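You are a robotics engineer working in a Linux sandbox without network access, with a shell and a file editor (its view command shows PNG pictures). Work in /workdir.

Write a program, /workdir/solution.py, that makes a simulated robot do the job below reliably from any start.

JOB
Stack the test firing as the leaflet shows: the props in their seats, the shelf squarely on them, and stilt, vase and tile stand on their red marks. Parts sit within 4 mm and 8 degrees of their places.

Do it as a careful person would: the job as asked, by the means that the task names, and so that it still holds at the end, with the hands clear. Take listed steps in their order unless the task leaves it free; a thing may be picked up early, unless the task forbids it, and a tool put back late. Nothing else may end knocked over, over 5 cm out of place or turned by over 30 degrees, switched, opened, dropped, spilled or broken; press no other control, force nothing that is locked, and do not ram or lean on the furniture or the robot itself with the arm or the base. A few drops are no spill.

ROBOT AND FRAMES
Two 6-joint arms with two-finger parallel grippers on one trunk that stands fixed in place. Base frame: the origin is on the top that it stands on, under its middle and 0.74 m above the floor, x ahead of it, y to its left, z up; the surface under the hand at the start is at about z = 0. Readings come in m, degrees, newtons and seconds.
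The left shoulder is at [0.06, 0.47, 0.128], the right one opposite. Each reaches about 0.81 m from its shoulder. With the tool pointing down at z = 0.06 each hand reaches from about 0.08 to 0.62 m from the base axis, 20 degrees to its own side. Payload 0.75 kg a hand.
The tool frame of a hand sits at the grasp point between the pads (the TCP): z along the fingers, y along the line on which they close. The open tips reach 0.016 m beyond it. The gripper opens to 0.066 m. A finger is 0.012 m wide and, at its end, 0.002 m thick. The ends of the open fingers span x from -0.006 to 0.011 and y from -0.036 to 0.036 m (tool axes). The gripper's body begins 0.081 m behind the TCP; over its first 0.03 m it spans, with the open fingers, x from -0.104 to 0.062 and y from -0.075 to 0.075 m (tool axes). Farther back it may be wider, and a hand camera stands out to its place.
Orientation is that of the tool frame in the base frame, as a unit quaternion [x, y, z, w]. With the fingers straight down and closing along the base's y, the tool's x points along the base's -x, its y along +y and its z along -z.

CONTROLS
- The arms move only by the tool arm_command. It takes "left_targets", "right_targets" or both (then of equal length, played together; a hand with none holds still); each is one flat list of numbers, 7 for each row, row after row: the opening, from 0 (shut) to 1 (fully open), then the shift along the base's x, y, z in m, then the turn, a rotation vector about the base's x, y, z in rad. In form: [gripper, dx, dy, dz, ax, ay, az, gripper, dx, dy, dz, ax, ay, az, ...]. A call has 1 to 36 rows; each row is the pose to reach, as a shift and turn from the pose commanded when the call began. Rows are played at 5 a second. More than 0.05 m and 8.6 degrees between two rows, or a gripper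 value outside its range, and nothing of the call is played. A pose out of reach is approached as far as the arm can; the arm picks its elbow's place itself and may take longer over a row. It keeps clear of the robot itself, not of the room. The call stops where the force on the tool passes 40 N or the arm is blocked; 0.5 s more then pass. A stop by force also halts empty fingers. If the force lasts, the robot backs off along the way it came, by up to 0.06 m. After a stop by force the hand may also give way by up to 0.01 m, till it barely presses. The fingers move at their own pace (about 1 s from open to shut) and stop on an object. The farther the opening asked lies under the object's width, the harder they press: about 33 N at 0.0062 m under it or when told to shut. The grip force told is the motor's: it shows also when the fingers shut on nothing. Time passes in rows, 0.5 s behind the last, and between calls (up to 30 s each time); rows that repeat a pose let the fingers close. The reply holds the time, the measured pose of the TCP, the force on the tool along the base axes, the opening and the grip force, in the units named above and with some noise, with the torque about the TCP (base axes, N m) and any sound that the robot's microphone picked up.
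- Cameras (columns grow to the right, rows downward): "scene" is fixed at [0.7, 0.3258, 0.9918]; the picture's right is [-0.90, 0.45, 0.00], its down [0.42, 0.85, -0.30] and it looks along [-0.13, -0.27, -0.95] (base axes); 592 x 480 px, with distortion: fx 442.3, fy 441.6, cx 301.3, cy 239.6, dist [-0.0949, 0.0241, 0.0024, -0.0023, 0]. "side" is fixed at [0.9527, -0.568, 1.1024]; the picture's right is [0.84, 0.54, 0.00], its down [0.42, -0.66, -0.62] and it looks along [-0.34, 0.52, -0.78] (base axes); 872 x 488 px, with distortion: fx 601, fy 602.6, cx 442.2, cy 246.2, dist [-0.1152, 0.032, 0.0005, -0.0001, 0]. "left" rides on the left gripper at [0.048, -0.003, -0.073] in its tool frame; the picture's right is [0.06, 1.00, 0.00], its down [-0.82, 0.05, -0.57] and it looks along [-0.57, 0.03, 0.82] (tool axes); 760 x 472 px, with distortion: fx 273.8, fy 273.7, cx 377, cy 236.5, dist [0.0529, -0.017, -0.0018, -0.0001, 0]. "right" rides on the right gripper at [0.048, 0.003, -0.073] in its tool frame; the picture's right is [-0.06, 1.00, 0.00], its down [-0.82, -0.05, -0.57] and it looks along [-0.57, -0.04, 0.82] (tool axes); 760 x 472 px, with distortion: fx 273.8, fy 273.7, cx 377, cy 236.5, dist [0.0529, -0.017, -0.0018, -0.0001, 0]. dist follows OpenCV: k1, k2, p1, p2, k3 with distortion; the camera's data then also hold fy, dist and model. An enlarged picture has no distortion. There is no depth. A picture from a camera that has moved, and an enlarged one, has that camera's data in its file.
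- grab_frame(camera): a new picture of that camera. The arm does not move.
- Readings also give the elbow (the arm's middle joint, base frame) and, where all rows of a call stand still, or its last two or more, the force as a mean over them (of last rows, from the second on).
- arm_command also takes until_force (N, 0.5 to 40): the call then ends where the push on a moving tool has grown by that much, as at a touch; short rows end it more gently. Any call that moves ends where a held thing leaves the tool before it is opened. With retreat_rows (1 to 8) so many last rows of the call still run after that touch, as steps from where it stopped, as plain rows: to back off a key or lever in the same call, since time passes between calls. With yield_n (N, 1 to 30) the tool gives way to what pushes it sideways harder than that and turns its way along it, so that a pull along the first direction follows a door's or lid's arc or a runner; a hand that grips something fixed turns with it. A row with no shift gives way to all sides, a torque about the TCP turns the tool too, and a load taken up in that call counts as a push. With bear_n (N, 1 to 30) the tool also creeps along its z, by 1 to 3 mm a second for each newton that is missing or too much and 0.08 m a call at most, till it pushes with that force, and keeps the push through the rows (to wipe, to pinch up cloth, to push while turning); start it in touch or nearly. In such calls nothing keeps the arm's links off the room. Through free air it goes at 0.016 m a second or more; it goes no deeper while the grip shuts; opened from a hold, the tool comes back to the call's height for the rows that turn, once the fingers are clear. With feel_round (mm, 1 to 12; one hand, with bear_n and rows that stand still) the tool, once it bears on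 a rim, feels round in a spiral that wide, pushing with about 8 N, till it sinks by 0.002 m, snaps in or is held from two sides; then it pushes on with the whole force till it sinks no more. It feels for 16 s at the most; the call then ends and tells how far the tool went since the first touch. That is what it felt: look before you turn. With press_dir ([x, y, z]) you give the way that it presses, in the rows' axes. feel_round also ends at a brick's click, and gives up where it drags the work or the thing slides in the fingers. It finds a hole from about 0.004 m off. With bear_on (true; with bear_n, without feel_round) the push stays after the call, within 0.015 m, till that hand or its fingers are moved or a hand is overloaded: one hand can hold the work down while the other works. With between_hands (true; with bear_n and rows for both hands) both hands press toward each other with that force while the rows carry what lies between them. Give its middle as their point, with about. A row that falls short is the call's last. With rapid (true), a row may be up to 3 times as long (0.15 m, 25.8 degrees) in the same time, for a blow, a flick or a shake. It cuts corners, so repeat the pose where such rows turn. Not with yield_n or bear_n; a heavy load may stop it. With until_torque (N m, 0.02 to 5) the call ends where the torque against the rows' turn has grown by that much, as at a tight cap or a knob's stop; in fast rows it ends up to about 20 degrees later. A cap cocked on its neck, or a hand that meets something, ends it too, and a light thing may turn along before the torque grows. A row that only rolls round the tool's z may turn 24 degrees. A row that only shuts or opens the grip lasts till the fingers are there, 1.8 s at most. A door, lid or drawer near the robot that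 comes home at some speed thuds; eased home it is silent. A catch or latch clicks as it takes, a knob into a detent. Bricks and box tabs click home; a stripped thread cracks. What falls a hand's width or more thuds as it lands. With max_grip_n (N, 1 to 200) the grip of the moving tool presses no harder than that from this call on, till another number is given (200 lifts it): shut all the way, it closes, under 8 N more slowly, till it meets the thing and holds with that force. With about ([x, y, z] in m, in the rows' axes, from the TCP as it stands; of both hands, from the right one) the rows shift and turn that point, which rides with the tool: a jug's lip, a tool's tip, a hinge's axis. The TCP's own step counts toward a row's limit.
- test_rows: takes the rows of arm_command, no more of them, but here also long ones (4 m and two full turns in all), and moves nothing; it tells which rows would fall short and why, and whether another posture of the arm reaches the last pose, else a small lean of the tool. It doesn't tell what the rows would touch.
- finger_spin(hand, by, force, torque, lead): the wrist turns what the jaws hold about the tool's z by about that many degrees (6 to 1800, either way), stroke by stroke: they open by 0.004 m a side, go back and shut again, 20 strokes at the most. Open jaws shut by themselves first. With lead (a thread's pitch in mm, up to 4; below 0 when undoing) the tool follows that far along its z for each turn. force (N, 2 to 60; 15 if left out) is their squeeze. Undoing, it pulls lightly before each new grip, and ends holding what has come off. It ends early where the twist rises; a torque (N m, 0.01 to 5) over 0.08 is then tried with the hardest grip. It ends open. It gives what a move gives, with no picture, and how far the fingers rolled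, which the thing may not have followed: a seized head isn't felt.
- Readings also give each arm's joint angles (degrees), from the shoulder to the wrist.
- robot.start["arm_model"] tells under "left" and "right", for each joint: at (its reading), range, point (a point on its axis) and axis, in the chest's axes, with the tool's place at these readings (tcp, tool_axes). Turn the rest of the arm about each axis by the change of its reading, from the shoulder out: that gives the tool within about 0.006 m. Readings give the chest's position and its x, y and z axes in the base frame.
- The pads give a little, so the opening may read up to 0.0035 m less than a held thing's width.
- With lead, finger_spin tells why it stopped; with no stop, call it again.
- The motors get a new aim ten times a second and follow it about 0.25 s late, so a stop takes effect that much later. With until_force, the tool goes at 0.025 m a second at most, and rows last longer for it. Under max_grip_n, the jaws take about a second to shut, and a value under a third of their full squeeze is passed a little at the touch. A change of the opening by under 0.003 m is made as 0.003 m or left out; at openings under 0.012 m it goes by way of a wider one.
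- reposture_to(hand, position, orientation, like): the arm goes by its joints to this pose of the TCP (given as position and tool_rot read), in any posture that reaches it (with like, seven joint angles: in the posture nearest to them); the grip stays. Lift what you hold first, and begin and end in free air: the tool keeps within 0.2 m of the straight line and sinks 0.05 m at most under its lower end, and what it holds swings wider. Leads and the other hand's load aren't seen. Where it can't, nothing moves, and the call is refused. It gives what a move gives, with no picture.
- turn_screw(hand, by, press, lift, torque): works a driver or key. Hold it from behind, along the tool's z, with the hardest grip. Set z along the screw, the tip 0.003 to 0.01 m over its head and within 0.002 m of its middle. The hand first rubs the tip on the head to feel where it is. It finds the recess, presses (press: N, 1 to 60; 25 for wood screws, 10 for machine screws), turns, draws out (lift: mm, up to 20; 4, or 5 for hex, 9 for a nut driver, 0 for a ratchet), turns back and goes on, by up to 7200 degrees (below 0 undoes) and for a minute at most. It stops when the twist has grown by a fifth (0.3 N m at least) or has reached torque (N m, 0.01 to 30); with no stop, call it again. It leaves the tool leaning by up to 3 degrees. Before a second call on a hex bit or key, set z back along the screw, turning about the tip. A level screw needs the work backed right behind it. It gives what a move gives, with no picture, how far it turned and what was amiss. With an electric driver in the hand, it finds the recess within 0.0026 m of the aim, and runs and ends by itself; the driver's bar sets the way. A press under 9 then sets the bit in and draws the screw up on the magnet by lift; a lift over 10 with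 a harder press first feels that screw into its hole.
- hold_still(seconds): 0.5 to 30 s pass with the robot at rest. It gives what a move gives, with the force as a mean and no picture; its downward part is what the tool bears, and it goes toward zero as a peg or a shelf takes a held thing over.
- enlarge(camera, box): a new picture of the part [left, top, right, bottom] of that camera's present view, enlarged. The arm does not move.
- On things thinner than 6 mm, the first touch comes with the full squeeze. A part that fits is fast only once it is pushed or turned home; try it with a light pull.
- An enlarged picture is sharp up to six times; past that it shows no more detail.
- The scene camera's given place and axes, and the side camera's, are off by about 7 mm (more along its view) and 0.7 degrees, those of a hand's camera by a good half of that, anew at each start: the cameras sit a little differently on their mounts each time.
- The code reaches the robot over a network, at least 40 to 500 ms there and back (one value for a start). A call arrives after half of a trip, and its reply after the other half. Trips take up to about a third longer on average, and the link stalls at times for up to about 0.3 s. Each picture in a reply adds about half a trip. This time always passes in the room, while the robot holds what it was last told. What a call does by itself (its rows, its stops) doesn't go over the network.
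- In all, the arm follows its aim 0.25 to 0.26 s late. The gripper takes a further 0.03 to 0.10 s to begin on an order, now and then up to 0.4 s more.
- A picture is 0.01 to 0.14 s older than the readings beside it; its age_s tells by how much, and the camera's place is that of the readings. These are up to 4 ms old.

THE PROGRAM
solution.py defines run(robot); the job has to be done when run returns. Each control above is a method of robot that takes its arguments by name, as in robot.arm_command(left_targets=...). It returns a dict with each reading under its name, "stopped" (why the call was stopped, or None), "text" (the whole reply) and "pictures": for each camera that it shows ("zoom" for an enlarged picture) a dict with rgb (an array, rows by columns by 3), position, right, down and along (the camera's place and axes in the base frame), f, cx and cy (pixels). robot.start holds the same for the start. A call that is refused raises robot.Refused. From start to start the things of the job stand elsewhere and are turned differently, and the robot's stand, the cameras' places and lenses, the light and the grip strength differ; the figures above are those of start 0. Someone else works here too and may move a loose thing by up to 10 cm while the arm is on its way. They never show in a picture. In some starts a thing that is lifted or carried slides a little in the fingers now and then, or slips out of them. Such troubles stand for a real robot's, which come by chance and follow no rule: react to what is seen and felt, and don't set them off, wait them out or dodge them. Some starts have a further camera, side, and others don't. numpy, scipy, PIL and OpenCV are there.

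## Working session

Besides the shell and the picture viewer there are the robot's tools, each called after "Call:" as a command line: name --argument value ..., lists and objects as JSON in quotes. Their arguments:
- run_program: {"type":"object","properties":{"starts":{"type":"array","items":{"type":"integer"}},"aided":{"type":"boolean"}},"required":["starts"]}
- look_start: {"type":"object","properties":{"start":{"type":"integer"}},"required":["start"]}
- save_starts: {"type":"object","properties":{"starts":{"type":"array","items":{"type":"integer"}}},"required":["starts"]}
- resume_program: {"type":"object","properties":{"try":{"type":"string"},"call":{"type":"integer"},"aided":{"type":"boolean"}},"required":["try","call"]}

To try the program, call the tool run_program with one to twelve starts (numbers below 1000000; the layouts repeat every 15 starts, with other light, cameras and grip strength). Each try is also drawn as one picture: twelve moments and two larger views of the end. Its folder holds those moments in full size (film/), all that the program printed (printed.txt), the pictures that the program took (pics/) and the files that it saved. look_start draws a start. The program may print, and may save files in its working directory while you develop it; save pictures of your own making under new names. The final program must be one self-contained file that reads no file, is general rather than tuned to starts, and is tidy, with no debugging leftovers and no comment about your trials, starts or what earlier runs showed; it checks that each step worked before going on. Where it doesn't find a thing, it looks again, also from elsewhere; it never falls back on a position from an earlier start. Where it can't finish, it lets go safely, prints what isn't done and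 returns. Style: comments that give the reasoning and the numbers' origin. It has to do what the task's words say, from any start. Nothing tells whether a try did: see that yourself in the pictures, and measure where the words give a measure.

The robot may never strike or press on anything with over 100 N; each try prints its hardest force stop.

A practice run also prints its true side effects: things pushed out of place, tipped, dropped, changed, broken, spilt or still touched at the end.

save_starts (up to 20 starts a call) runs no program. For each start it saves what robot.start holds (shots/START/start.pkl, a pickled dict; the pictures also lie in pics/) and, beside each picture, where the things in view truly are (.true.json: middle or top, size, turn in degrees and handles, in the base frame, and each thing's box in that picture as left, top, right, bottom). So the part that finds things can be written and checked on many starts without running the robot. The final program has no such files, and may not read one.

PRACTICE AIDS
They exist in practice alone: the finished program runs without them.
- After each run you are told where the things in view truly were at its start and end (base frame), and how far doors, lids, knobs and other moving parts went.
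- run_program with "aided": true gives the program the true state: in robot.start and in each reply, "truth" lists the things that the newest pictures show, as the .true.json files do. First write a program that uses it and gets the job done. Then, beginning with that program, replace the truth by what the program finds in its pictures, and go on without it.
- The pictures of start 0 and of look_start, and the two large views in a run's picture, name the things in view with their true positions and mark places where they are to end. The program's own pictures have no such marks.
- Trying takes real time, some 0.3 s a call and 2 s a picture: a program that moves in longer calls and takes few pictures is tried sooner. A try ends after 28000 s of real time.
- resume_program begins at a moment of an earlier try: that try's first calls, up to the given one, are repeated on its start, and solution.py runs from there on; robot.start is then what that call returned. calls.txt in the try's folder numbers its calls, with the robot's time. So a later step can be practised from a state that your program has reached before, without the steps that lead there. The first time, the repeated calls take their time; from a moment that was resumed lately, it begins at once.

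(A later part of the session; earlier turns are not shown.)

```bash
cd /workdir; cat src/c_vision.py
```

```text
# ---------------------------------------------------------------------------
# Seeing: the shapes' edges are drawn into a picture, the real edges are sought
# beside them, and camera and things are moved till the two agree.
# ---------------------------------------------------------------------------
# Brightness, red against green and yellow against blue. The two hues count
# double, since shade changes them less than it changes brightness.
OPPONENT = np.array([[0.33, 0.34, 0.33], [1.2, -1.2, 0], [0.6, 0.6, -1.2]], np.float32)
PAINT_HUES = COLOURS @ OPPONENT.T
PALE_TOPS = [PAINT_NAMES.index(paint) for paint in ("slab", "wash")]
WIDEST_SHIFT = 48
NEAR, FAR = (7, 5, 4, 3, 2, 2), (18, 13, 9, 6, 4, 3, 2, 2)  # a fit's reaches, pixels
# Shares of edge points that found their edge. A thing in plain view has 0.8 or more.
PLAIN_MATCH, SURE_MATCH, GOOD_MATCH = 0.9, 0.8, 0.75
FAIR_MATCH, CLEAR_MATCH, POOR_MATCH = 0.68, 0.6, 0.5
matched = operator.attrgetter("share")
FIXED = doubt(0.01, 0.01, 0.001, 0.001)  # a camera's place that is known
# How far a thing at rest may be from where it was last seen.
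STANDING, LYING = doubt(1.5, 0.05, 0.05, 1.5), doubt(1.5, 0.7, 2, 2)


def doubled(across, down):
    """Slopes with their angle doubled: an edge is then the same whichever side is brighter."""
    both = np.stack([(across ** 2 - down ** 2).sum(-1), (2 * across * down).sum(-1)], -1)
    return both / np.sqrt(norm(both) + 1e-9)[..., None]


class Picture:
    """A picture with its lens. Camera axes: x right, y down, z along."""

    def __init__(self, data):
        self.rgb = data["rgb"]
        self.size = np.array(self.rgb.shape[1::-1])
        self.f = np.array([data["f"], data.get("fy", data["f"])])
        self.centre = np.array([data["cx"], data["cy"]])
        self.dist = np.array(data.get("dist", np.zeros(5)), float)
        axes = np.c_[data["right"], data["down"], data["along"]]
        self.told = pose(data["position"], Rotation.from_matrix(axes).as_matrix())

    def pixels(self, points):
        depth = np.maximum(points[..., 2], 1e-4)
        x, y = points[..., 0] / depth, points[..., 1] / depth
        k1, k2, p1, p2, _ = self.dist
        r2 = np.minimum(x * x + y * y, 3.0)  # the lens model ends at the corners
        gain = 1 + k1 * r2 + k2 * r2 * r2
        bent = np.stack([x * gain + 2 * p1 * x * y + p2 * (r2 + 2 * x * x),
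                         y * gain + p1 * (r2 + 2 * y * y) + 2 * p2 * x * y], -1)
        return bent * self.f + self.centre

    def rays(self, pixels):
        rays = np.c_[(pixels - self.centre) / self.f, np.ones(len(pixels))]
        for _ in range(6):
            rays[:, :2] += (pixels - self.pixels(rays)) / self.f
        return rays

    def holds(self, pixels, margin=0):
        return ((pixels >= margin) & (pixels <= self.size - 1 - margin)).all(-1)

    # Hues and slopes take some 15 MB a picture, so only the latest ones are kept.
    @functools.lru_cache(maxsize=6)
    def hues(self):
        return cv2.GaussianBlur(self.rgb.astype(np.float32) @ OPPONENT.T, (0, 0), 0.7)

    @functools.lru_cache(maxsize=4)
    def slopes(self, shrink, signed):
        """The hues' slopes across and down a shrunk copy, with a border all round."""
        small = cv2.GaussianBlur(self.hues(), (0, 0), 0.7 * shrink)[::shrink, ::shrink]
        slopes = np.dstack([cv2.Sobel(small, -1, 1, 0), cv2.Sobel(small, -1, 0, 1)]) / 8
        slopes /= norm(slopes)[..., None] + 6  # so that no one strong edge decides
        if not signed:
            slopes = doubled(slopes[..., :3], slopes[..., 3:])
        return np.pad(slopes, [(WIDEST_SHIFT,) * 2] * 2 + [(0, 0)])


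# A picture, the pose expected of its camera, that pose's covariance, and balls
# (x, y, z, radius) round the robot, which may hide things.
View = collections.namedtuple("View", "picture camera cov balls", defaults=[np.zeros((0, 4))])


def cast(things, camera, rays):
    """Depth, thing and paint that each ray meets first; -1 stands for the room."""
    depth = np.full(len(rays), np.inf)
    owner, paint = np.full(len(rays), -1), np.full(len(rays), -1)
    units = rays / norm(rays)[:, None]
    for k, thing in enumerate(things):
        shape, T = thing.shape, inv(camera) @ thing.T
        near = np.flatnonzero(norm(np.cross(units, apply(T, shape.middle))) < shape.radius)
        if not len(near):
            continue
        corners = apply(T, shape.points)[shape.faces]
        front = np.flatnonzero(np.linalg.det(corners) < -1e-13)
        if not len(front):
            continue
        # A ray meets a triangle where it is a positive mix of the corners.
        unmix = np.linalg.inv(corners[front]).transpose(2, 1, 0).astype(np.float32)
        mix = rays[near].astype(np.float32) @ unmix
        with np.errstate(divide="ignore"):
            reach = np.where(mix.min(0) >= 0, 1 / mix.sum(0), np.inf)
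        face = (reach - shape.lifts[front].astype(np.float32)).argmin(1)
        reach = reach[np.arange(len(near)), face]
        wins = reach < depth[near]
        depth[near[wins]], owner[near[wins]] = reach[wins], k
        paint[near[wins]] = thing.paints[front[face[wins]]]
    return depth, owner, paint


class Edges:
    """Points along the visible edges of the watched things in one picture."""

    def __init__(self, view, camera, things, watched, spacing=5.0):
        self.picture, self.things = view.picture, things
        rows = [self._sample(things.index(thing), camera, spacing) for thing in watched]
        self.owner, self.local, self.along, self.is_mark = map(np.concatenate, zip(*rows))
        points, pixels, normals = self.place(camera)
        aside = [self.picture.rays(pixels + side * normals) for side in (-2, 2)]
        found = cast(things, camera, np.vstack([points / points[:, 2:], *aside]))
        depth, owner, paint = (a.reshape(3, -1) for a in found)
        hidden = depth[0] < points[:, 2] - 3 * MM
        # Next to a finger, a thing lies in too deep a shade to be seen.
        covered = (depth < points[:, 2] - 6 * MM) | (paint == PAINT_NAMES.index("black"))
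        hidden |= (covered & (owner != self.owner)).any(0)
        balls, units = apply(inv(camera), view.balls[:, :3]), points / norm(points)[:, None]
        hidden |= (norm(np.cross(units[:, None], balls)) < view.balls[:, 3]).any(1)
        before = np.where(self.is_mark, PAINT_NAMES.index("red"), paint[1])
        self.change = PAINT_HUES[paint[2]] - PAINT_HUES[before]
        # Against the room, or between like colours, either side may be the brighter.
        # In a part's shade, a pale top loses up to a third of its brightness.
        shaded = (np.isin(paint[1:], PALE_TOPS) & (owner[1:] != self.owner)).any(0)
        self.unsure = (paint[1:] < 0).any(0) | (norm(self.change) < np.where(shaded, 80, 45))
        keep = ~hidden & (norm(self.change) > 15)
        for name in ("owner", "local", "along", "is_mark", "change", "unsure"):
            setattr(self, name, getattr(self, name)[keep])

    def _sample(self, k, camera, spacing):
        shape, T = self.things[k].shape, inv(camera) @ self.things[k].T
        front = ((inv(T)[:3, 3] - shape.points[shape.faces[:, 0]]) * shape.normals).sum(1) > 0
        (a, b), paints = shape.sides.T, self.things[k].paints
        shows = (front[a] != front[b]) | (front[a] & ((a == b) | (paints[a] != paints[b])))
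        lines = np.r_[shape.points[shape.edges[shows]], shape.marks]
        # Short pieces keep the spacing even along lines that run toward the lens.
        count = np.ceil(norm(lines[:, 1] - lines[:, 0]) / (4 * MM) + 1e-6).astype(int)
        line = np.repeat(np.arange(len(lines)), count)
        nth = np.arange(len(line)) - np.repeat(np.cumsum(count) - count, count)
        piece = (lines[line, 1] - lines[line, 0]) / count[line, None]
        start = lines[line, 0] + piece * nth[:, None]
        ends = apply(T, np.stack([start, start + piece], 1))
        pixels = self.picture.pixels(ends)
        seen = (ends[..., 2] > 0.02).all(1) & self.picture.holds(pixels, 6).any(1)
        run = np.r_[0, np.cumsum(norm(pixels[:, 1] - pixels[:, 0]) * seen)]
        stops = np.arange(spacing / 2, run[-1], spacing)
        i = np.searchsorted(run, stops, "right") - 1
        local = start[i] + piece[i] * ((stops - run[i]) / (run[i + 1] - run[i]))[:, None]
        inside = self.picture.holds(self.picture.pixels(apply(T, local)), 6)
        i, local = i[inside], local[inside]
        return np.full(len(i), k), local, piece[i] / norm(piece[i])[:, None], line[i] >= shows.sum()

    def place(self, camera):
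        """The points in the camera's axes, their pixels and the edges' normals."""
        T = (inv(camera) @ np.array([thing.T for thing in self.things]))[self.owner]
        points = np.einsum("nij,nj->ni", T[:, :3, :3], self.local) + T[:, :3, 3]
        ahead = points + np.einsum("nij,nj->ni", T[:, :3, :3], self.along) * 1e-4
        pixels = self.picture.pixels(points)
        tangents = self.picture.pixels(ahead) - pixels
        tangents /= norm(tangents)[:, None] + 1e-12
        return points, pixels, tangents[:, ::-1] * (1, -1)

    def search(self, camera, reach):
        """Find the real edge within `reach` pixels of each point."""
        points, pixels, normals = self.place(camera)
        if not len(points):
            self.found, self.weight = pixels, np.zeros(0)
            return
        offsets = np.arange(-reach - 0.5, reach + 0.6, 0.5)
        tangents = normals[:, ::-1] * (-1, 1)

        def slope(offset):
            line = pixels[:, None] + offset[..., None] * normals[:, None]
            total = 0
            for sign, t in itertools.product((-1, 1), (-1.5, 0, 1.5)):
                at = line + 0.75 * sign * normals[:, None] + t * tangents[:, None]
                total = total + sign * cv2.remap(self.picture.hues(), at.astype(np.float32), None,
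                                                 cv2.INTER_LINEAR, borderMode=cv2.BORDER_REPLICATE)
            return total / 4.5

        # A red line is two opposite edges, one line's width apart.
        half = np.maximum(0.4 * MARK_WIDTH * self.picture.f[0] / points[:, 2], 1.0) * self.is_mark
        step = slope(offsets + half[:, None])
        if self.is_mark.any():
            step[self.is_mark] = (step - slope(offsets - half[:, None]))[self.is_mark] / 2
        size = norm(step) + 1e-6
        agree = (step * self.change[:, None]).sum(2) / size / norm(self.change)[:, None]
        score = size * np.clip(1.5 * agree, 0.8 * self.unsure[:, None], 1)
        left, mid, right = score[:, :-2], score[:, 1:-1], score[:, 2:]
        peaks = np.where((mid > left) & (mid >= right), mid, 0)
        best = (np.sqrt(peaks) * np.exp(-0.5 * (offsets[1:-1] / reach) ** 2)).argmax(1)
        left, mid, right, peak = (a[np.arange(len(best)), best] for a in (left, mid, right, peaks))
        fine = np.clip(0.5 * (right - left) / np.maximum(2 * mid - left - right, 1e-6), -1, 1)
        self.found = pixels + (offsets[1:-1][best] + 0.5 * fine)[:, None] * normals
        # Grain gives slopes of about 2 a pixel, a clear edge 10 or more.
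        self.weight = np.clip((peak - 2.5) / 7.5, 0, 1)

    def misses(self, camera):
        _, pixels, normals = self.place(camera)
        return ((self.found - pixels) * normals).sum(1)

    def best_shifts(self, camera, reach, shrink, count=1, signed=True):
        """(score, shift in pixels) where all points together best lie on edges."""
        _, pixels, normals = self.place(camera)
        use = ~self.is_mark & self.picture.holds(pixels, shrink)
        if use.sum() < 8:
            return []
        unit = self.change / norm(self.change)[:, None]
        slope = (normals[:, :, None] * unit[:, None]).astype(np.float32)
        expected = slope.reshape(-1, 6) if signed else doubled(slope[:, 0], slope[:, 1])
        slopes, r = self.picture.slopes(shrink, signed), min(int(reach / shrink), WIDEST_SHIFT)
        at = np.rint(pixels[use] / shrink).astype(int) + WIDEST_SHIFT
        score = sum(slopes[v - r:v + r + 1, u - r:u + r + 1] @ e
                    for e, (u, v) in zip(expected[use], at)) / use.sum()
        v, u = np.nonzero(score >= cv2.dilate(score, np.ones((5, 5))))
        return [(score[v[k], u[k]], np.array([u[k] - r, v[k] - r]) * float(shrink))
                for k in np.argsort(-score[v, u])[:count]]


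class Fit:
    """Cameras and watched things, moved till their edges match the views.

    The things themselves stay as they are: `seen` has a copy of each at its new
    pose. Things that ride go with the first camera. `first` holds steps to set out
    with, for the cameras and then the things. Standing things stay put till the
    reach is down to `loose_within`, since they might settle on a neighbour's edge.
    """

    def __init__(self, views, things, watched, reaches, first=(), loose_within=np.inf):
        self.views, self.cameras = views, [view.camera for view in views]
        self.seen = {thing: thing.moved_to(thing.T) for thing in things}
        twins, watched = list(self.seen.values()), [self.seen[thing] for thing in watched]
        free = [twin for twin in watched if twin.doubt is not None]
        # A round thing shows no turn about its axis, so it keeps the one it has.
        stiffness = block_diag(*(np.linalg.inv(view.cov) for view in views), *(
            np.linalg.inv(twin.doubt) + 1e9 * twin.looks_round * np.outer(axis, axis)
            for twin in free for axis in [np.r_[0, 0, 0, twin.T[:3, 2]]]))
        firm = np.diag(np.repeat([0] * len(views) + [1e14 * (not twin.rides) for twin in free], 6))
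        moved = np.zeros(len(stiffness))
        moved[:len(first)] = first
        self._move(moved, free)
        for n, reach in enumerate(reaches):
            if n % 2 == 0:
                self.edges = [Edges(*pair, twins, watched) for pair in zip(views, self.cameras)]
            for edges, camera in zip(self.edges, self.cameras):
                edges.search(camera, reach)
            for _ in range(3):
                rows = [self._slopes(k, twins, free) for k in range(len(views))]
                J, miss, weight = map(np.concatenate, zip(*rows))
                # Far misses are other edges. Neighbouring points err together, so
                # each counts as 1.5 pixels of noise.
                weight = weight / (1 + (miss / (0.35 * reach)) ** 2) ** 2 / 1.5 ** 2
                H = stiffness + firm * (reach > loose_within) + J.T @ (J * weight[:, None])
                step = np.linalg.solve(H, J.T @ (miss * weight) - stiffness @ moved)
                moved += step
                self._move(step, free)
        self.camera_cov = np.linalg.inv(H)[:6, :6]
        self.good = [(np.abs(edges.misses(camera)) < 1.3) & (edges.weight > 0.1)
                     for edges, camera in zip(self.edges, self.cameras)]
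        self.share, self.share_of_all = (good.sum() / max(len(good), 1)
                                         for good in (self.good[0], np.concatenate(self.good)))
        for thing, twin in self.seen.items():
            twin.points, twin.share = self.match(thing)

    @property
    def camera(self):
        return self.cameras[0]

    @property
    def view(self):
        """The first view, from where its camera was found to be."""
        return View(self.views[0].picture, self.camera, FIXED)

    def match(self, thing, view=0):
        """A thing's edge points in a view, and the share of them that found an edge."""
        good = self.good[view][self.edges[view].owner == list(self.seen).index(thing)]
        return len(good), good.sum() / max(len(good), 1)

    def seek(self, thing, steps, spread, margin=0.15, reaches=FAR):
        """Fit a thing anew from some steps away; keep a match that is better by a margin."""
        twin = self.seen[thing]
        others = [other for other in self.seen.values() if other is not twin]
        views = [view._replace(camera=camera, cov=FIXED)
                 for view, camera in zip(self.views, self.cameras)]

        def fitted(step, doubt, reaches):
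            guess = Thing(thing.name, twin.T, doubt, thing.shape)
            fit = Fit(views, others + [guess], [guess], reaches, np.r_[[0] * 6 * len(views), step])
            good = np.concatenate(fit.good)
            return good.sum() / (len(good) + 10), fit.seen[guess]

        options = [(fitted([], None, NEAR[-1:])[0] + margin, twin)]
        options += [fitted(step, spread, reaches) for step in steps]
        self.seen[thing] = max(options, key=lambda option: option[0])[1]

    def _move(self, step, free):
        steps, before = step.reshape(-1, 6), self.camera
        self.cameras = [nudged(*pair) for pair in zip(self.cameras, steps)]
        for twin, part in zip(free, steps[len(self.cameras):]):
            twin.T = nudged(twin.T, part)
        for twin in self.seen.values():
            if twin.rides:
                twin.T = self.camera @ inv(before) @ twin.T

    def _slopes(self, view, twins, free):
        """How a view's misses change with the steps; the misses; and their weights."""
        edges, camera = self.edges[view], self.cameras[view]
        points, pixels, normals = edges.place(camera)
        pull = np.c_[normals, -(normals * points[:, :2]).sum(1) / points[:, 2]]
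        pull = (pull * edges.picture.f[0] / points[:, 2:]) @ camera[:3, :3].T
        world = apply(camera, points)

        def about(T, part):
            return np.c_[pull, np.cross(world - T[:3, 3], pull)] * part[:, None]

        rides = np.array([float(twin.rides) for twin in twins])[edges.owner]
        columns = [about(T, rides * (k == 0) - (k == view)) for k, T in enumerate(self.cameras)]
        columns += [about(twin.T, edges.owner == twins.index(twin)) for twin in free]
        return np.hstack(columns), ((edges.found - pixels) * normals).sum(1), edges.weight


def refitted(view, things, thing, change):
    """The thing, fitted anew after a change of its pose in its own axes."""
    guess = thing.moved_to(thing.T @ change)
    guess.doubt = STANDING if guess.upright else LYING
    return Fit([view], things + [guess], [guess], NEAR).seen[guess]


def overturn(shape):
    return pose(shape.middle, rot_y(np.pi)) @ pose(-shape.middle)


def right_way_round(view, things, thing):
    """The thing, turned over in its place if clearly more of its edges show that way.

    A block has the same outline both ways, so the share of matched edges cannot tell.
    """
    if thing.name == "stilt":
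        return by_its_tips(view, things, thing)
    if thing.name == "prop" or not thing.fallen:  # a prop's two ends are alike
        return thing
    this, other = (refitted(view, things, thing, T) for T in (pose(), overturn(thing.shape)))
    better = other.in_sight and other.evidence > this.evidence + 0.03 * this.points
    return other if better else thing


def turn_to_tips(view, stilt):
    """The turn that brings a stilt's tips to where they show on its upper face, if they do.

    They are too faint for edges. But going round the ring, the brightness was measured
    to change by 2.6 % or more in 6 degrees at the tips, and by under 0.5 % on a bare face.
    """
    face = 0 if stilt.fallen else 9.3
    ring = np.stack([at_height(-circle(r, n=120), face) for r in (15, 16, 17)]) * MM
    pixels = view.picture.pixels(apply(inv(view.camera) @ stilt.T, ring)).astype(np.float32)
    light = np.log(cv2.remap(view.picture.hues(), pixels, None, cv2.INTER_LINEAR)[..., 0] + 1)
    change = np.abs(np.roll(light, 1, 1) - np.roll(light, -1, 1)).mean(0)
    thirds = uniform_filter1d(change, 9, mode="wrap").reshape(3, -1)
    best = thirds.mean(0).argmax()
    shown = np.median(thirds[:, best]) - np.median(thirds) > 0.014
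    return wrap(best * 3 * DEG, stilt.shape.period) if shown else None


def by_its_tips(view, things, stilt):
    """The stilt, turned as its tips tell. If it lies flat and shows none, it lies on them."""
    sight = view.camera[:3, 3] - stilt.middle
    grazing = sight[2] < np.sin(20 * DEG) * norm(sight)  # its face is then a mere sliver
    if grazing or stilt.on_its_side or not stilt.in_sight:
        return stilt
    if stilt.fallen != (turn_to_tips(view, stilt) is None):
        stilt = refitted(view, things, stilt, overturn(stilt.shape))
    return refitted(view, things, stilt, pose(R=rot_z(turn_to_tips(view, stilt) or 0)))


def tint(rgb):
    """Red and blue against green, as logarithms: shade leaves these much as they are."""
    logs = np.log(np.asarray(rgb, float) + 10)
    return logs[..., ::2] - logs[..., 1:2]


def has_its_colour(view, things, thing):
    """Whether a thing shows the tints of its paints, given the cast of the whole picture.

    Tints were measured to vary by up to 0.1 for pale paints and 0.26 for strong ones.
    """
    picture, things = view.picture, things + [thing]
    corners = picture.pixels(apply(inv(view.camera) @ thing.T, thing.shape.points))
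    grid = np.array(list(itertools.product(np.arange(0.025, 1, 0.05), repeat=2)))
    pixels = np.r_[corners.min(0) + grid * np.ptp(corners, axis=0), grid * picture.size]
    pixels = np.rint(pixels[picture.holds(pixels)]).astype(int)
    _, owner, paint = cast(things, view.camera, picture.rays(pixels))
    paints = COLOURS[paint]
    errors = tint(picture.rgb[pixels[:, 1], pixels[:, 0]]) - tint(paints)
    allowed = 0.2 + 0.25 * norm(tint(paints) - tint(PAINTS["slab"]))
    lit = (owner >= 0) & (paints.max(1) > 100)
    own, rest = lit & (owner == len(things) - 1), lit & (owner < len(things) - 1)
    if not (own.any() and rest.any()):
        return False
    return np.mean((norm(errors - np.median(errors[rest], 0)) < allowed)[own]) > 0.5


def swung(picture, camera, shift):
    """The camera, turned so that what it sees moves by so many pixels."""
    return camera @ pose(R=turn([shift[1] / picture.f[1], -shift[0] / picture.f[0], 0]))


def slid(picture, camera, thing, shift):
    """The thing's pose, moved level so that it shows so many pixels aside."""
    pixel = picture.pixels(apply(inv(camera), thing.middle)) + shift
    ray = camera[:3, :3] @ picture.rays(pixel[None])[0]
    way = camera[:3, 3] - thing.middle
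    return shifted(thing.T, way - ray * way[2] / ray[2])
```

```bash
cd /workdir; cat src/e_hand.py; cat dev/t96.py
```

```text
# ---------------------------------------------------------------------------
# A hand: an arm that knows, from its camera, where its fingers truly are.
# ---------------------------------------------------------------------------
# The readings' error is modelled as an offset in each joint, a slack in each
# that is forgotten as the posture changes, and a shift of the arm's base against
# the frame in which the scene camera placed the things.
OFFSET_DOUBT = np.array([2, 2, 2, 3, 3, 3]) * DEG
SLACK_DOUBT, SLACK_MEMORY, SLACK_FLOOR = 0.35 * DEG, 60 * DEG, 0.06 * DEG
BASE_DOUBT = np.array([15, 15, 3]) * MM
FIRST_DOUBT = np.diag(np.r_[OFFSET_DOUBT, [SLACK_DOUBT] * 6, BASE_DOUBT] ** 2)
# Balls round the gripper's body (x, y, z, radius in tool axes), measured in pictures of its
# profile: the fingers' rail and its ends, the motor, the box behind it, camera and wrist.
BODY = np.array([(0, y, -88, 23) for y in range(-50, 51, 20)]
                + [(x, y, -88, 17) for x in (-10, 10) for y in (-67, 67)]
                + [(-30, 0, -104, 26), (-40, 0, -124, 25)]
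                + [(x, y, z, 21) for x, z in ((-77, -121), (-99, -111)) for y in (-11, 11)]
                + [(33, 0, -92, 14), (52, 0, -85, 16)]
                + [(0, 0, z, 38) for z in range(-120, -211, -30)]) * MM
# The links are bars of some 22 mm radius; the rest is for the doubt in their places.
LINK_RADIUS = 27 * MM
# The gaps kept on the way by the fingers and by the arm, and what will do at need.
# The first allows for a load that has slid down.
ROOMS = np.array([(22, 15), (15, 15), (15, 8), (12, 2), (6, 0), (3, 0), (0, 0)]) * MM
# Someone may move a part unseen, so the fingers travel above the tallest one:
# the vase on the board, 82 mm high.
SAFE_HEIGHT = 95 * MM
ROW_SHIFT, ROW_TURN = 30 * MM, 8 * DEG  # the most for a row, under the limits
# How far a gripped thing may be from where it was. If it slides, it stays in the
# plane of the pads, so that doubt is in tool axes.
IN_HAND = doubt(0.5, 0.5, 0.6, 0.6)
SLID = np.diag([4 * MM, 0.2 * MM, 4 * MM, 0.2 * DEG, 8 * DEG, 0.2 * DEG]) ** 2
PAD = np.array([3, 0, 11]) * MM  # the middle of the fingertips' pads, in tool axes


def size_of(step):
    """A step as one length. Height matters less, and a turn acts over 35 mm."""
    return max(norm(step[:2]), abs(step[2]) / 2, 35 * MM * norm(step[3:]))


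class Hand(Arm):
    def __init__(self, robot, name, bench):
        super().__init__(robot, name)
        self.bench, self.held = bench, None
        # The held thing's pose in tool axes: as last seen, and as it was gripped.
        self.grasp = self.gripped = None
        self.grip_share = 0.0  # how well it matched then; a slide shows as a drop
        self.failures = collections.Counter()  # of each grip
        self.mount = inv(self.told) @ Picture(robot.start["pictures"][name]).told
        self.mount_share = 0.0
        self.error, self.error_cov = np.zeros(15), FIRST_DOUBT.copy()
        # Parked ahead of its shoulder and a little outward, it hides nothing.
        self.home = self.inverse(pose(self.shoulder + (0.25, -0.08 * self.side, 0.11),
                                      hand_axes(0, 0)))

    def true_frames(self, q):
        T, places, axes = self.frames(q + self.error[:6] + self.error[6:12])
        return shifted(T, self.error[12:]), places + self.error[12:], axes

    @property
    def tool(self):
        return self.true_frames(self.q)[0]

    def joints_for(self, T):
        return self.inverse(shifted(T, -self.error[12:])) - self.error[:6] - self.error[6:12]

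    def span(self, T):
        return norm(self.to_wrist(T) - self.error[12:])

    def fingers(self, tool):
        return [Thing("finger", tool @ pose((0, side * self.width / 2, 0)), None, shape, True)
                for side, shape in FINGERS.items()]

    def hold(self, thing):
        """Take note that the thing rides with the hand from now on; None ends that."""
        if self.held:
            self.held.rides = False
        self.held = thing
        if thing:
            thing.rides, thing.doubt = True, IN_HAND
            self.grasp = self.gripped = inv(self.tool) @ thing.T
            self.grip_share = thing.share
        # A change of load bends the arm anew.
        self.give_cov[:, 0, 0] += (0.25 * DEG) ** 2
        self.error_cov[6:12, 6:12] += np.eye(6) * (0.15 * DEG) ** 2

    def follow(self, legs, free=True):
        before = self.q
        try:
            super().follow(legs, free)
        finally:
            kept = np.exp(-norm(self.q - before) / SLACK_MEMORY)
            scale = np.r_[np.ones(6), np.full(6, kept), np.ones(3)]
            self.error *= scale
            self.error_cov *= np.outer(scale, scale)
            self.error_cov[6:12, 6:12] += np.eye(6) * (
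                (1 - kept ** 2) * SLACK_DOUBT ** 2 + SLACK_FLOOR ** 2)
            if self.held:
                self.held.T = self.tool @ self.grasp

    # -- Looking ------------------------------------------------------------
    def find_mount(self):
        """Find the camera's true place on the hand, from the open fingertips."""
        zoom = self.robot.enlarge(camera=self.name, box=[230, 130, 530, 316])
        picture, fingers = Picture(zoom["pictures"]["zoom"]), self.fingers(pose())
        for finger in fingers:
            finger.rides = False
        view = View(picture, self.mount, doubt(4, 4, 0.4, 0.4))
        fits = [Fit([view], fingers, fingers, (50, 35, 25) + FAR[:-2],
                    np.r_[aside, 0, 0, 0, 0])
                for aside in [(0, 0), *circle(5 * MM, n=4)]]
        fit = max(fits, key=matched)
        if fit.share > max(self.mount_share, POOR_MATCH):
            self.mount, self.mount_share = fit.camera, fit.share

    def look(self, sought=None, from_above=False):
        """Take a picture, and correct the hand's pose and the things' by it.

        The held thing and the sought one are also looked for farther off. The
        hand's camera tells distances poorly, which a view from above makes up for.
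        """
        picture = Picture(self.robot.grab_frame(camera=self.name)["pictures"][self.name])
        tool, places, axes = self.true_frames(self.q)
        camera = tool @ self.mount
        J = np.c_[np.cross(axes, camera[:3, 3] - places), axes].T
        J = np.c_[J, J, np.eye(6, 3)]
        view = View(picture, camera, J @ self.error_cov @ J.T)
        # Setting out from the pose as gripped keeps one wrong fit from lasting.
        if self.held:
            self.held.T = tool @ self.gripped
        things, watched = self.bench.things + self.fingers(tool), self.bench.watched

        def fitted(views, reaches, first):
            fit = Fit(views, things, watched, reaches, first, NEAR[2] if views[1:] else NEAR[0])
            if not (self.held and self.seek_slide(fit)):
                return fit
            self.held.T = camera @ inv(fit.camera) @ fit.seen[self.held].T
            return Fit(views, things, watched, NEAR, step_between(camera, fit.camera), NEAR[2])

        found = best_camera(view, things, watched)
        if found.share < GOOD_MATCH:
            # An earlier picture may have misled the hand, which then is too sure of itself.
            wider = self.error_cov + FIRST_DOUBT / 4
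            anew = best_camera(view._replace(cov=J @ wider @ J.T), things, watched)
            if anew.share > found.share + 0.08:
                self.error_cov, view, found = wider, anew.views[0], anew
        fit = fitted([view], NEAR, step_between(camera, found.camera))
        if fit.share < POOR_MATCH:
            raise Trouble(f"the {self.name} camera does not show what was expected")
        if from_above:
            above = self.bench.close_view(self.held.middle)._replace(balls=self.balls(self.q))
            both = fitted([view, above], FAR[1:], step_between(camera, fit.camera))
            points, share = both.match(self.held, 1)
            if points >= 20 and share >= CLEAR_MATCH and both.share > fit.share - 0.1:
                fit = both
        gain = self.error_cov @ J.T @ np.linalg.inv(view.cov)
        self.error += gain @ step_between(camera, fit.camera)
        self.error_cov -= gain @ (view.cov - fit.camera_cov) @ gain.T
        if sought and fit.seen[sought].share < GOOD_MATCH:
            aside = [np.r_[way, 0, 0, 0, 0] for way in [(0, 0), *circle(5 * MM, n=4)]]
            fit.seek(sought, aside, 16 * sought.doubt)
        for thing in watched:
            twin = fit.seen[thing]
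            thing.points, thing.share = twin.points, twin.share
            if thing.in_sight and not self.bench.covered(thing):
                thing.T = twin.T
        if self.held:
            if self.held.in_sight:
                self.grasp = self.mount @ inv(fit.camera) @ self.held.T
            self.held.T = self.tool @ self.grasp
        return fit

    def seek_slide(self, fit):
        """Try the held thing's last pose, and new ones if it matches far worse than it did."""
        held, tool = self.held, fit.camera @ inv(self.mount)
        before, axes = fit.seen[held], block_diag(tool[:3, :3], tool[:3, :3])
        spread, last = axes @ SLID @ axes.T, step_between(before.T, tool @ self.grasp)

        def poor():
            points, share = fit.match(held, -1)
            return (fit.seen[held].share < max(self.grip_share - 0.15, CLEAR_MATCH)
                    or points >= 20 and share < CLEAR_MATCH)

        if size_of(last) > 1.5 * MM:
            fit.seek(held, [last], spread, 0.02, NEAR)
        if poor():  # its weight may draw it down till the pads are at its very top
            drops = np.outer(np.arange(3, 22, 3) * MM, np.r_[-UP, 0, 0, 0])
            fit.seek(held, drops, spread, reaches=NEAR)
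        if poor():
            lever = fit.seen[held].p - apply(tool, PAD)
            steps = [np.r_[np.cross(swing, lever), swing]
                     for swing in np.outer([0, -8 * DEG, 8 * DEG], tool[:3, 1])]
            steps += [axes @ (x, 0, z, 0, 0, 0) for x, z in circle(5 * MM, n=4)]
            fit.seek(held, steps, spread)
        return fit.seen[held] is not before

    # -- Moving -------------------------------------------------------------
    def balls(self, q):
        """Balls (x, y, z, radius) that cover the arm, but for its fingers."""
        T, (shoulder, _, elbow, wrist, _, _), axes = self.true_frames(q)
        # The upper arm runs straight for most of its length, then bends to the elbow.
        bar = turn(-ELBOW_BEND * axes[1]) @ (elbow - shoulder)
        links = np.r_[np.linspace(shoulder, shoulder + bar, 24), np.linspace(elbow, wrist, 16)]
        return np.c_[np.r_[apply(T, BODY[:, :3]), links],
                     np.r_[BODY[:, 3], np.full(len(links), LINK_RADIUS)]]

    def gaps(self, q, width, things, load=None):
        """The least gaps to the things: of the fingers with a (shape, grasp) load,
        and of the rest of the arm."""
        fine = [shape.skin + (0, side * width / 2, 0) for side, shape in FINGERS.items()]
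        fine = np.vstack(fine + ([apply(load[1], load[0].skin)] if load else []))
        balls = self.balls(q)
        return np.array([clearance(apply(self.true_frames(q)[0], fine), 0, things),
                         clearance(balls[:, :3], balls[:, 3], things)])

    def slide(self, T, pace=8 * MM, free=True):
        """Go straight to a pose nearby. Four rows or more end truest."""
        start, step = self.tool, step_between(self.tool, T)
        count = max(int(1.6 * max(norm(step[:3]) / pace, norm(step[3:]) / (3 * DEG))) + 2, 4)
        self.follow([[self.joints_for(nudged(start, step * f)) for f in eased(count)]], free)

    def raised(self, q, lift, aside=(0, 0)):
        """The joints that hold the tool higher up, drawn in where the reach ends."""
        T = shifted(self.true_frames(q)[0], (*aside, lift))
        way = self.to_wrist(T)
        level = np.sqrt(max(max(self.span(self.true_frames(q)[0]), 0.58) ** 2 - way[2] ** 2, 0.04))
        T = shifted(T, way * (1, 1, 0) * min(level / norm(way[:2]) - 1, 0))
        return np.clip(self.joints_for(T), np.minimum(JOINT_LOW, q), np.maximum(JOINT_HIGH, q))

    def leg(self, a, b):
        """Rows of joint readings from a to b."""
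        poses = [self.forward(q) for q in np.linspace(a, b, 7)]
        steps = np.array([step_between(*pair) for pair in zip(poses, poses[1:])])
        rows = 6 * max(norm(steps[:, :3]).max() / ROW_SHIFT, norm(steps[:, 3:]).max() / ROW_TURN)
        return [a + (b - a) * f for f in eased(int(1.7 * rows) + 2)] if rows > 0.03 else [b]

    def safe_lift(self, q):
        """How far the hand has to rise from a posture to pass over the board's parts."""
        points = np.r_[[(0, 0, 16 * MM)], BODY[:, :3]]
        if self.held:
            points = np.r_[points, apply(self.grasp, self.held.shape.points)]
        return max(SAFE_HEIGHT - apply(self.true_frames(q)[0], points)[:, 2].min(), 0)

    def ways(self, q):
        """Postures to pass on the way to q: at a safe height, at others, then detours."""
        safe = np.array([self.safe_lift(self.q), self.safe_lift(q)])
        lifts = np.array(list(itertools.product([0, 30, 60, 100, 150], repeat=2))) * MM
        for first, last in [safe, *sorted(lifts, key=lambda pair: np.maximum(
                pair - safe, 5 * (safe - pair)).sum())]:
            yield [self.raised(self.q, first), self.raised(q, last)]
        chance = np.random.default_rng(0)
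        for _ in range(40):
            a, b = (self.raised(end, chance.uniform(0, 80 * MM)) for end in (self.q, q))
            via = self.raised(a + (b - a) * chance.uniform(0, 1, 6), chance.uniform(0, 120 * MM))
            yield [a, via, b]

    def escapes(self, q):
        """Ways that begin with a step aside, for a hand that has got under something."""
        for far, lift, way in itertools.product((20, 45), (15, 0, -10), circle(MM, n=8)):
            out = self.raised(self.q, lift * MM, far * way)
            yield [out, self.raised(out, SAFE_HEIGHT), self.raised(q, self.safe_lift(q))]

    def travel(self, q):
        """Go to a posture by the first way that keeps clear of everything."""
        things = [thing for thing in self.bench.things if thing is not self.held]
        load = self.held and (self.held.shape, self.grasp)
        ends = [(self.forward(end)[:3, 3], self.gaps(end, self.width, things, load))
                for end in (self.q, q)]

        def clear(row, room):
            # Near its ends, a way cannot have much more room than they have.
            near = [gaps - 2 * MM + 0.15 * norm(self.forward(row)[:3, 3] - p) for p, gaps in ends]
            return (self.gaps(row, self.width, things, load) >= np.min([room, *near], 0)).all()

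        for ways in (self.ways, self.escapes):
            for room, way in itertools.product(ROOMS, ways(q)):
                pairs = list(zip([self.q, *way], [*way, q]))
                if all(clear(row, room) for a, b in pairs
                       for row in np.linspace(a, b, 2 * len(self.leg(a, b)))):
                    legs = [self.leg(a, b) for a, b in pairs if norm(b - a) > 1e-3]
                    return self.follow(legs or [[q]])
        raise Trouble(f"the {self.name} arm finds no clear way")

    def close_in(self, T, within, point=pose(), pace=8 * MM):
        """Slide to a pose, again and again till a point of the tool is near enough.

        Every move ends some 0.7 mm off at random, which the readings show.
        """
        for _ in range(5):
            if size_of(step_between(self.tool @ point, T @ point)) < within:
                return
            self.slide(T, pace)


def best_camera(view, things, watched):
    """Fit the camera to the standing things: from its expected pose, then from likely others.

    Where the pose is in doubt by millimetres, some edges may match their neighbours'.
    So the search then goes on till nearly all of them match.
    """
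    standing = [thing for thing in watched if not thing.rides]
    enough = SURE_MATCH + 0.05 if np.trace(view.cov[:3, :3]) > (10 * MM) ** 2 else GOOD_MATCH
    fit = Fit([view], things, standing, NEAR, loose_within=0)
    chance = np.random.default_rng(0)
    for count in (1, 12, 40):
        if fit.share >= enough:
            break
        guesses = [view.camera] + [nudged(view.camera, step) for step in
                                   chance.multivariate_normal(np.zeros(6), view.cov, count - 1)]
        found = [(score, swung(view.picture, guess, shift)) for guess in guesses
                 for score, shift in Edges(view, guess, things, standing, 12)
                 .best_shifts(guess, 90, 3)]
        found.sort(key=lambda pair: -pair[0])
        fits = [Fit([view], things, standing, FAR, step_between(view.camera, first), 0)
                for _, first in found[:4]]
        fit = max([fit, *fits], key=matched)
    return fit


exec(open('/workdir/dev/ld.py').read()); ims=[]
L=looks('052_start127')
for k in (100,101,102,104,106,108):
    h=rebuild(L[k]); s=h.bench.named('stand')[0]; T0=s.T.copy(); f=h.look(s); others=h.bench.besides(s)+h.fingers(h.tool)
    this,other=(refitted(f.view,others,s,T) for T in (pose(),overturn(s.shape)))
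    print(k,s.points,'%.2f'%s.share,s.T[:3,2],s.middle*1000,step_between(T0,s.T)/U,'this',this.points,'%.2f'%this.share,'other',other.points,'%.2f'%other.share)
    x,y=f.view.picture.pixels(apply(inv(f.camera),s.middle)).astype(int)
    ims.append(drawn(h,f,0,2)[max(2*y-220,0):max(2*y-220,0)+440,max(2*x-220,0):2*x+220])
sheet(ims,3,'/workdir/v/a.png')
```

```bash
cd /workdir; export OMP_NUM_THREADS=1; grep -n "evidence" -A6 src/b_shapes.py | head -40; grep -n "def gone" -B2 -A8 src/b_shapes.py; grep -n "def in_sight" -A6 src/b_shapes.py; grep -n "right_way_round" src/*.py; time python dev/t96.py; cat dev/ld.py
```

```text
254:    def evidence(self):
255-        """Its matched points beyond the half that a wrong pose may match as well."""
256-        return self.points * (self.share - 0.5)
257-
258-    @property
259-    def gone(self):
260-        return self.points >= 30 and self.share < 0.25
257-
258-    @property
259:    def gone(self):
260-        return self.points >= 30 and self.share < 0.25
261-
262-    @property
263-    def upright(self):
264-        return lean_of(self.T) < 3 * DEG
265-
266-    @property
267-    def fallen(self):
250:    def in_sight(self):
251-        return self.points >= 20 and self.share >= 0.45
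252-
253-    @property
254-    def evidence(self):
255-        """Its matched points beyond the half that a wrong pose may match as well."""
256-        return self.points * (self.share - 0.5)
src/c_vision.py:336:def right_way_round(view, things, thing):
src/g_scene.py:250:                    twin = right_way_round(view, self.things, twin)
src/h_job.py:70:            thing.T = right_way_round(view, others, thing).T
100 97 0.99 [-0.01 -1.   -0.  ] [ 387.11 -199.05   48.56] [-1.26  0.26 -0.37  0.16 -0.46 -0.37] this 97 0.99 other 97 0.99
101 134 0.60 [ 0.01 -1.   -0.01] [ 387.45 -197.67   48.93] [ 0.01  0.14  0.14  0.8  -0.07  0.48] this 135 0.60 other 83 0.99
102 149 0.59 [ 0.01 -1.    0.01] [ 387.37 -197.99   49.64] [-0.13 -0.18  0.46 -1.08 -0.12  0.39] this 149 0.58 other 91 0.98
104 50 0.90 [-0.01  1.    0.  ] [ 387.31 -198.69   48.56] [-0.1  -0.65  0.18  0.49  0.37  0.09] this 50 0.88 other 50 0.88
106 68 0.79 [-0.  1. -0.] [ 386.88 -198.75   48.74] [-0.15 -0.18 -0.13 -0.08  0.08 -0.15] this 68 0.84 other 69 0.81
108 143 0.84 [-0.01  1.    0.  ] [ 387.76 -199.42   48.62] [ 0.17 -1.39  0.16  0.75  0.05 -0.11] this 144 0.87 other 88 0.91
import sys,pickle,time,json,glob,os
sys.path.insert(0,'/workdir/dev')
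from util import *
for f in sorted(glob.glob('/workdir/src/*.py')): exec(compile(open(f).read(),f,'exec'))
np.set_printoptions(precision=2,suppress=True,linewidth=170)
U=np.r_[[MM]*3,[DEG]*3]
def true_world(dy=0):
    P=[('table',(.455,.09,0)),('board',(.455,.09,0)),('slab',(.435,.09,.012)),('shelf',(.4,.325,.042)),('prop',(.54,-.205,.012)),('prop',(.528,-.143,.012)),('prop',(.54,-.081,.012)),('stilt',(.54,.25,.012)),('bowl',(.54,.345,.012)),('vase',(.385,-.2,.012)),('stand',(.457,-.11,.012)),('blue tile',(.37,-.06,.017)),('green tile',(.37,-.12,.017))]
    return [Thing(n,pose(np.add(p,(0,dy,0))) if n!='table' else pose()) for n,p in P]
def overlay(view,camera,scale=1):
    im=cv2.resize(view.picture.rgb,None,fx=scale,fy=scale,interpolation=cv2.INTER_CUBIC)
    _,px,n=view.place(camera); m=view.misses(camera) if hasattr(view,'found') else np.zeros(len(px))
    w=getattr(view,'weight',np.ones(len(px)))
    for p,mm,ww,nn in zip(px,m,w,n):
        c=(0,255,0) if abs(mm)<1.3 and ww>0.1 else ((255,0,0) if ww>0.1 else (0,120,255))
        q=((p+0.5)*scale-0.5)
        cv2.circle(im,tuple((q*16).astype(int)),14,c,-1,cv2.LINE_AA,4)
    return im
def tool_of(r,h): return pose(r[h+'_position'],Rotation.from_quat(r[h+'_tool_rot']).as_matrix())
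def log(run): return {e['name']:e for e in pickle.load(open(f'/workdir/runs/{run}/log.pkl','rb'))}
exec(open('/workdir/dev/truth.py').read())
_start=pickle.load(open('/workdir/shots/3/start.pkl','rb'))
def looks(run): return pickle.load(open(f'/workdir/runs/{run}/looks.pkl','rb'))
def dec(p): return {**p,'rgb':cv2.imdecode(p['rgb'],1)[...,::-1].copy()}
def pic_of(st): return dec(st['pic'])
def rebuild(st):
    class R:
        start=_start
        def grab_frame(camera): return {'pictures':{camera:pic_of(st)}}
        def enlarge(camera,box): return {'pictures':{'zoom':dec(st['above'])}}
    b=Bench(R); b.things=[Thing(n,T.copy(),d if d is None or d.ndim==2 else np.diag(d**2),None,r) for n,T,d,r in st['things']]; b.camera=st.get('scam'); b.whole=Picture(_start['pictures']['scene'])
    h=Hand(R,st['hand'],b); h.error,h.error_cov,h.told,h.width,h.mount,h.grasp=st['error'].copy(),st['cov'].copy(),h.forward(st['q']),st['width'],st['mount'],st['grasp']
    h.gripped=st.get('gripped',h.grasp); h.grip_share=st.get('gs',0.85)
    h.held=next((t for t in b.things if t.rides),None)
    return h
def replay(st,**k):
    h=rebuild(st); k.setdefault('from_above',st.get('above') is not None)
    return h,h.look(None if st.get('sought') is None else h.bench.things[st['sought']],**k)
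def drawn(h,f,k=0,sc=2):
    v=f.views[k]; v.picture.rgb=gamma(v.picture.rgb,0.75)
    e=Edges(v,f.cameras[k],list(f.seen.values()),[f.seen[t] for t in h.bench.watched]); e.search(f.cameras[k],3)
    return overlay(e,f.cameras[k],sc)
real	0m1.825s
user	0m1.686s
sys	0m0.131s
```

```bash
cd /workdir; cat src/f_plan.py
```

```text
# ---------------------------------------------------------------------------
# Planning: which hand takes a part, and how, so that both ends of its trip are
# within reach and leave room for the hand.
# ---------------------------------------------------------------------------
STAND_OFF = 35 * MM  # from here on the fingers go straight in, steered by the camera
HOVER = 22 * MM  # and from this height a part goes straight down
LONGEST_SPAN = FULL_REACH - 11 * MM  # leaves the elbow some 20 degrees of bend
# Gaps for the fingers, and for the arm that no camera sees.
AMPLE_GAPS, LEAST_GAPS = np.array([(8, 14), (1, 3)]) * MM
EASY_TRIP, HARD_TRIP = 4.0, 8.0  # costs with room and reach to spare, and with little of them
# For each part: the point between the pads (mm), the hand's headings (degrees)
# and the part's width there. Props and tiles hang from above their middles; the
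# shelf is taken by the bar between its two finger holes, higher up if it lies on a top.
GRIPS = {
    "stilt": [((0, 0, 8), range(0, 120, 15), 42)],
    "bowl": [((0, 0, 25), [0], 57)],
    "prop": [((0, 0, 44), [0], 25)],
    "shelf": [((0, 0, z), [0, 180], 24) for z in (6, 8)],
    "vase": [((0, 0, 21), [0], 52.6)],
    "stand": [((0, y, 11), [90], 25.8) for y in (-24, -12, 0, 12, 24)],
    **dict.fromkeys(SLOTS, [((0, y, 37), [90], 7) for y in (-4, 0, 4)] + [((0, 0, 38), [0], 26)]),
}
# More holds for fallen parts, with the fingertips short of the top under them: the point,
# the turn from a grip along the part's y, and the width. A flat tile is taken by its sides
# or its ends, and the stand by one end, on which it is then set to be turned further.
NIPS = {
    "stilt": [((0, 0, 4), (0, 0, heading), 42) for heading in range(0, 120, 15)],
    "stand": [((0, -20, 9), (90, 0, 0), 18), ((0, -20, 6), (0, 0, 90), 25.8)],
    **dict.fromkeys(SLOTS, [((x, 0, z), (roll, 0, 0), width) for x in (-5, 5)
                            for z, roll, width in ((38, 0, 26), (25, 90, 50))]),
}
Grip = collections.namedtuple("Grip", "key T width opening cost")
Trip = collections.namedtuple("Trip", "cost thing hand grip take put")
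cheapest = operator.itemgetter(0)  # plans and options begin with their cost


def grips_on(thing):
    """A steep hand sees its target from above, and a grip over the middle of a part is
    not twisted by its weight. The fingers open with millimetres to spare, with few only
    in a tight place. A fallen part may be taken from any side."""
    holds = [(point, rot_z(heading * DEG), width)
             for point, headings, width in GRIPS[thing.name] for heading in headings]
    tilts, steepest, spares = range(-30, 91, 10), 0, (18, 8)
    if thing.fallen:
        tilts, steepest, spares = range(-165, 181, 15), 75, (12, 6)
        holds += [(point, turn(np.array(spin) * DEG), width)
                  for point, spin, width in NIPS.get(thing.name, [])]
    for (k, (point, R, width)), tilt, spare in itertools.product(enumerate(holds), tilts, spares):
        R = R @ hand_axes(0, tilt * DEG)
        cost = ((abs(tilt) - steepest) / 45) ** 2 + (point[1] / 25) ** 2 + 4 * (spare < 10)
        if thing.name == "prop":  # leaning back, the camera gets over it and loses its foot
            cost += np.clip(-10 - tilt, 0, 20) / 15
        yield Grip((thing.name, k, tilt), pose(np.array(point) * MM - R @ PAD, R),
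                   width * MM, min((width + spare) * MM, FULL_OPENING), cost)


@functools.cache
def alike_turns(shape):
    """The turns about the vertical that leave a shape as it was."""
    return [pose(R=rot_z(a)) for a in np.arange(0, 2 * np.pi - 1e-6, shape.period or 10 * DEG)]


def backed(tool, by):
    return tool @ pose((0, 0, -by))


def strain(hand, tools):
    """What the poses cost the arm: infinite out of its reach, high near its limits."""
    span = max(hand.span(T) for T in tools)
    if span > LONGEST_SPAN:
        return np.inf
    joints = np.array([hand.joints_for(T) for T in tools])
    spare = min((joints - JOINT_LOW).min(), (JOINT_HIGH - joints).min())
    if spare < 0:
        return np.inf
    return max(1 - (LONGEST_SPAN - span) / (25 * MM), 0) ** 2 + max(1 - spare / (10 * DEG), 0) ** 2


def level_turns(shape, at, grip):
    """The turns at which the fingers close as level as the part lets them, not pointing up."""
    slant = 35 * DEG if shape.period else 12 * DEG
    return [spin for spin in alike_turns(shape) for tool in [at @ spin @ grip.T]
            if abs(tool[2, 1]) < np.sin(slant) and tool[2, 2] < np.sin(5 * DEG)]


def best_turn(hand, thing, at, grip, others):
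    """(cost, turn) of the best way to hold a thing that stands at a pose."""
    there = thing.moved_to(at)
    options = []
    for spin in level_turns(thing.shape, at, grip):
        tool = at @ spin @ grip.T
        tools = [tool, backed(tool, STAND_OFF), shifted(tool, HOVER * UP)]
        options.append((strain(hand, tools) + 3 * abs(tool[2, 1]), spin, tools))
    best = (np.inf, None)
    for cost, spin, tools in sorted(options, key=cheapest):
        if cost >= best[0]:
            break
        joints = [hand.joints_for(T) for T in (*tools, backed(tools[0], STAND_OFF / 2))]
        gaps = np.min([hand.gaps(q, grip.opening, others) for q in joints], 0)
        if (np.minimum(gaps, hand.gaps(joints[0], grip.opening, [there])) > LEAST_GAPS).all():
            sight = np.linspace((tools[0] @ hand.mount)[:3, 3], at[:3, 3] + 12 * MM * UP, 12)
            hidden = clearance(sight[:-3], 0, others, 8 * MM) < 8 * MM
            cost += 3 * (np.maximum(1 - gaps / AMPLE_GAPS, 0) ** 2).sum() + 2 * hidden
            best = min(best, (cost, spin), key=cheapest)
    return best


def best_trip(hands, thing, start, goal, others):
    """The cheapest way for one hand to carry a thing from start to goal, if any."""
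    best = Trip(np.inf, *[None] * 5)
    for grip in sorted(grips_on(thing.moved_to(start)), key=lambda grip: grip.cost):
        if grip.cost >= best.cost:
            break
        for hand in hands * all(level_turns(thing.shape, at, grip) for at in (start, goal)):
            cost, spins = grip.cost + 0.5 * hand.failures[grip.key] ** 2, []
            for at in (goal, start):
                if cost < best.cost:
                    more, spin = best_turn(hand, thing, at, grip, others)
                    cost += more
                    spins.append(spin)
            if cost < best.cost:
                best = Trip(cost, thing, hand, grip, *spins[::-1])
    return best


def free_spots(reach, tops, others):
    """Poses on the tops that leave room round a thing of some reach, and miss the seats."""
    foot = at_height(circle(reach + 15 * MM, n=12), 4 * MM)
    spots = []
    for top in tops:
        half = top.shape.high[:2] - reach - 10 * MM
        for xy in itertools.product(*(np.arange(-h, h, 15 * MM) for h in half)):
            T = top.T @ pose((*xy, TOPS[top.name] * MM))
            to_seat = norm(np.array(SEATS)[:, :2] * MM - xy).min() if top.name == "slab" else np.inf
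            if (to_seat > reach + 20 * MM and clearance(apply(T, foot), 0, others) > 0
                    and clearance(apply(T, [(0, 0, reach + 21 * MM)]), reach, others) > 20 * MM):
                spots.append(T)
    return spots


def best_relay(hands, thing, spots, onward, others):
    """(cost, first trip, spot) for putting a thing down, and taking it on to onward(spot), if any.

    Spots between the arms come first, as both can reach them; then those near the thing.
    """
    def farthest(spot):
        return max(norm(spot[:2, 3] - hand.shoulder[:2]) for hand in hands)

    best = (np.inf, None, None)
    if not best_trip(hands, thing, thing.T, thing.T, others).hand:
        return best
    for order in (farthest, lambda spot: norm(spot[:3, 3] - thing.p)):
        for spot in sorted(spots, key=order)[:24:1 + 2 * (len(spots) > 8)]:
            first = best_trip(hands, thing, thing.T, spot, others)
            cost = first.cost
            if cost < best[0] and onward:
                cost += best_trip(hands, thing, spot, onward(spot), others).cost
            best = min(best, (cost, first, spot), key=cheapest)
        if best[0] < EASY_TRIP:
            break
    return best


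def lookout(hand, point, things):
    """A posture with room all round that looks at a point, the picture's width along y."""
    x, y, _ = point - hand.shoulder
    for back, tilt in itertools.product((0.22, 0.26, 0.3), (20, 30, 10, 40, 0, -10)):
        lean = turn(np.array([y, -x, 0]) / np.hypot(x, y) * tilt * DEG)
        tool = backed(pose(point, lean @ hand_axes(0, 0)), back)
        q = hand.joints_for(tool)
        if strain(hand, [tool]) == 0 and hand.gaps(q, FULL_OPENING, things).min() > 29 * MM:
            return q
    return None
```

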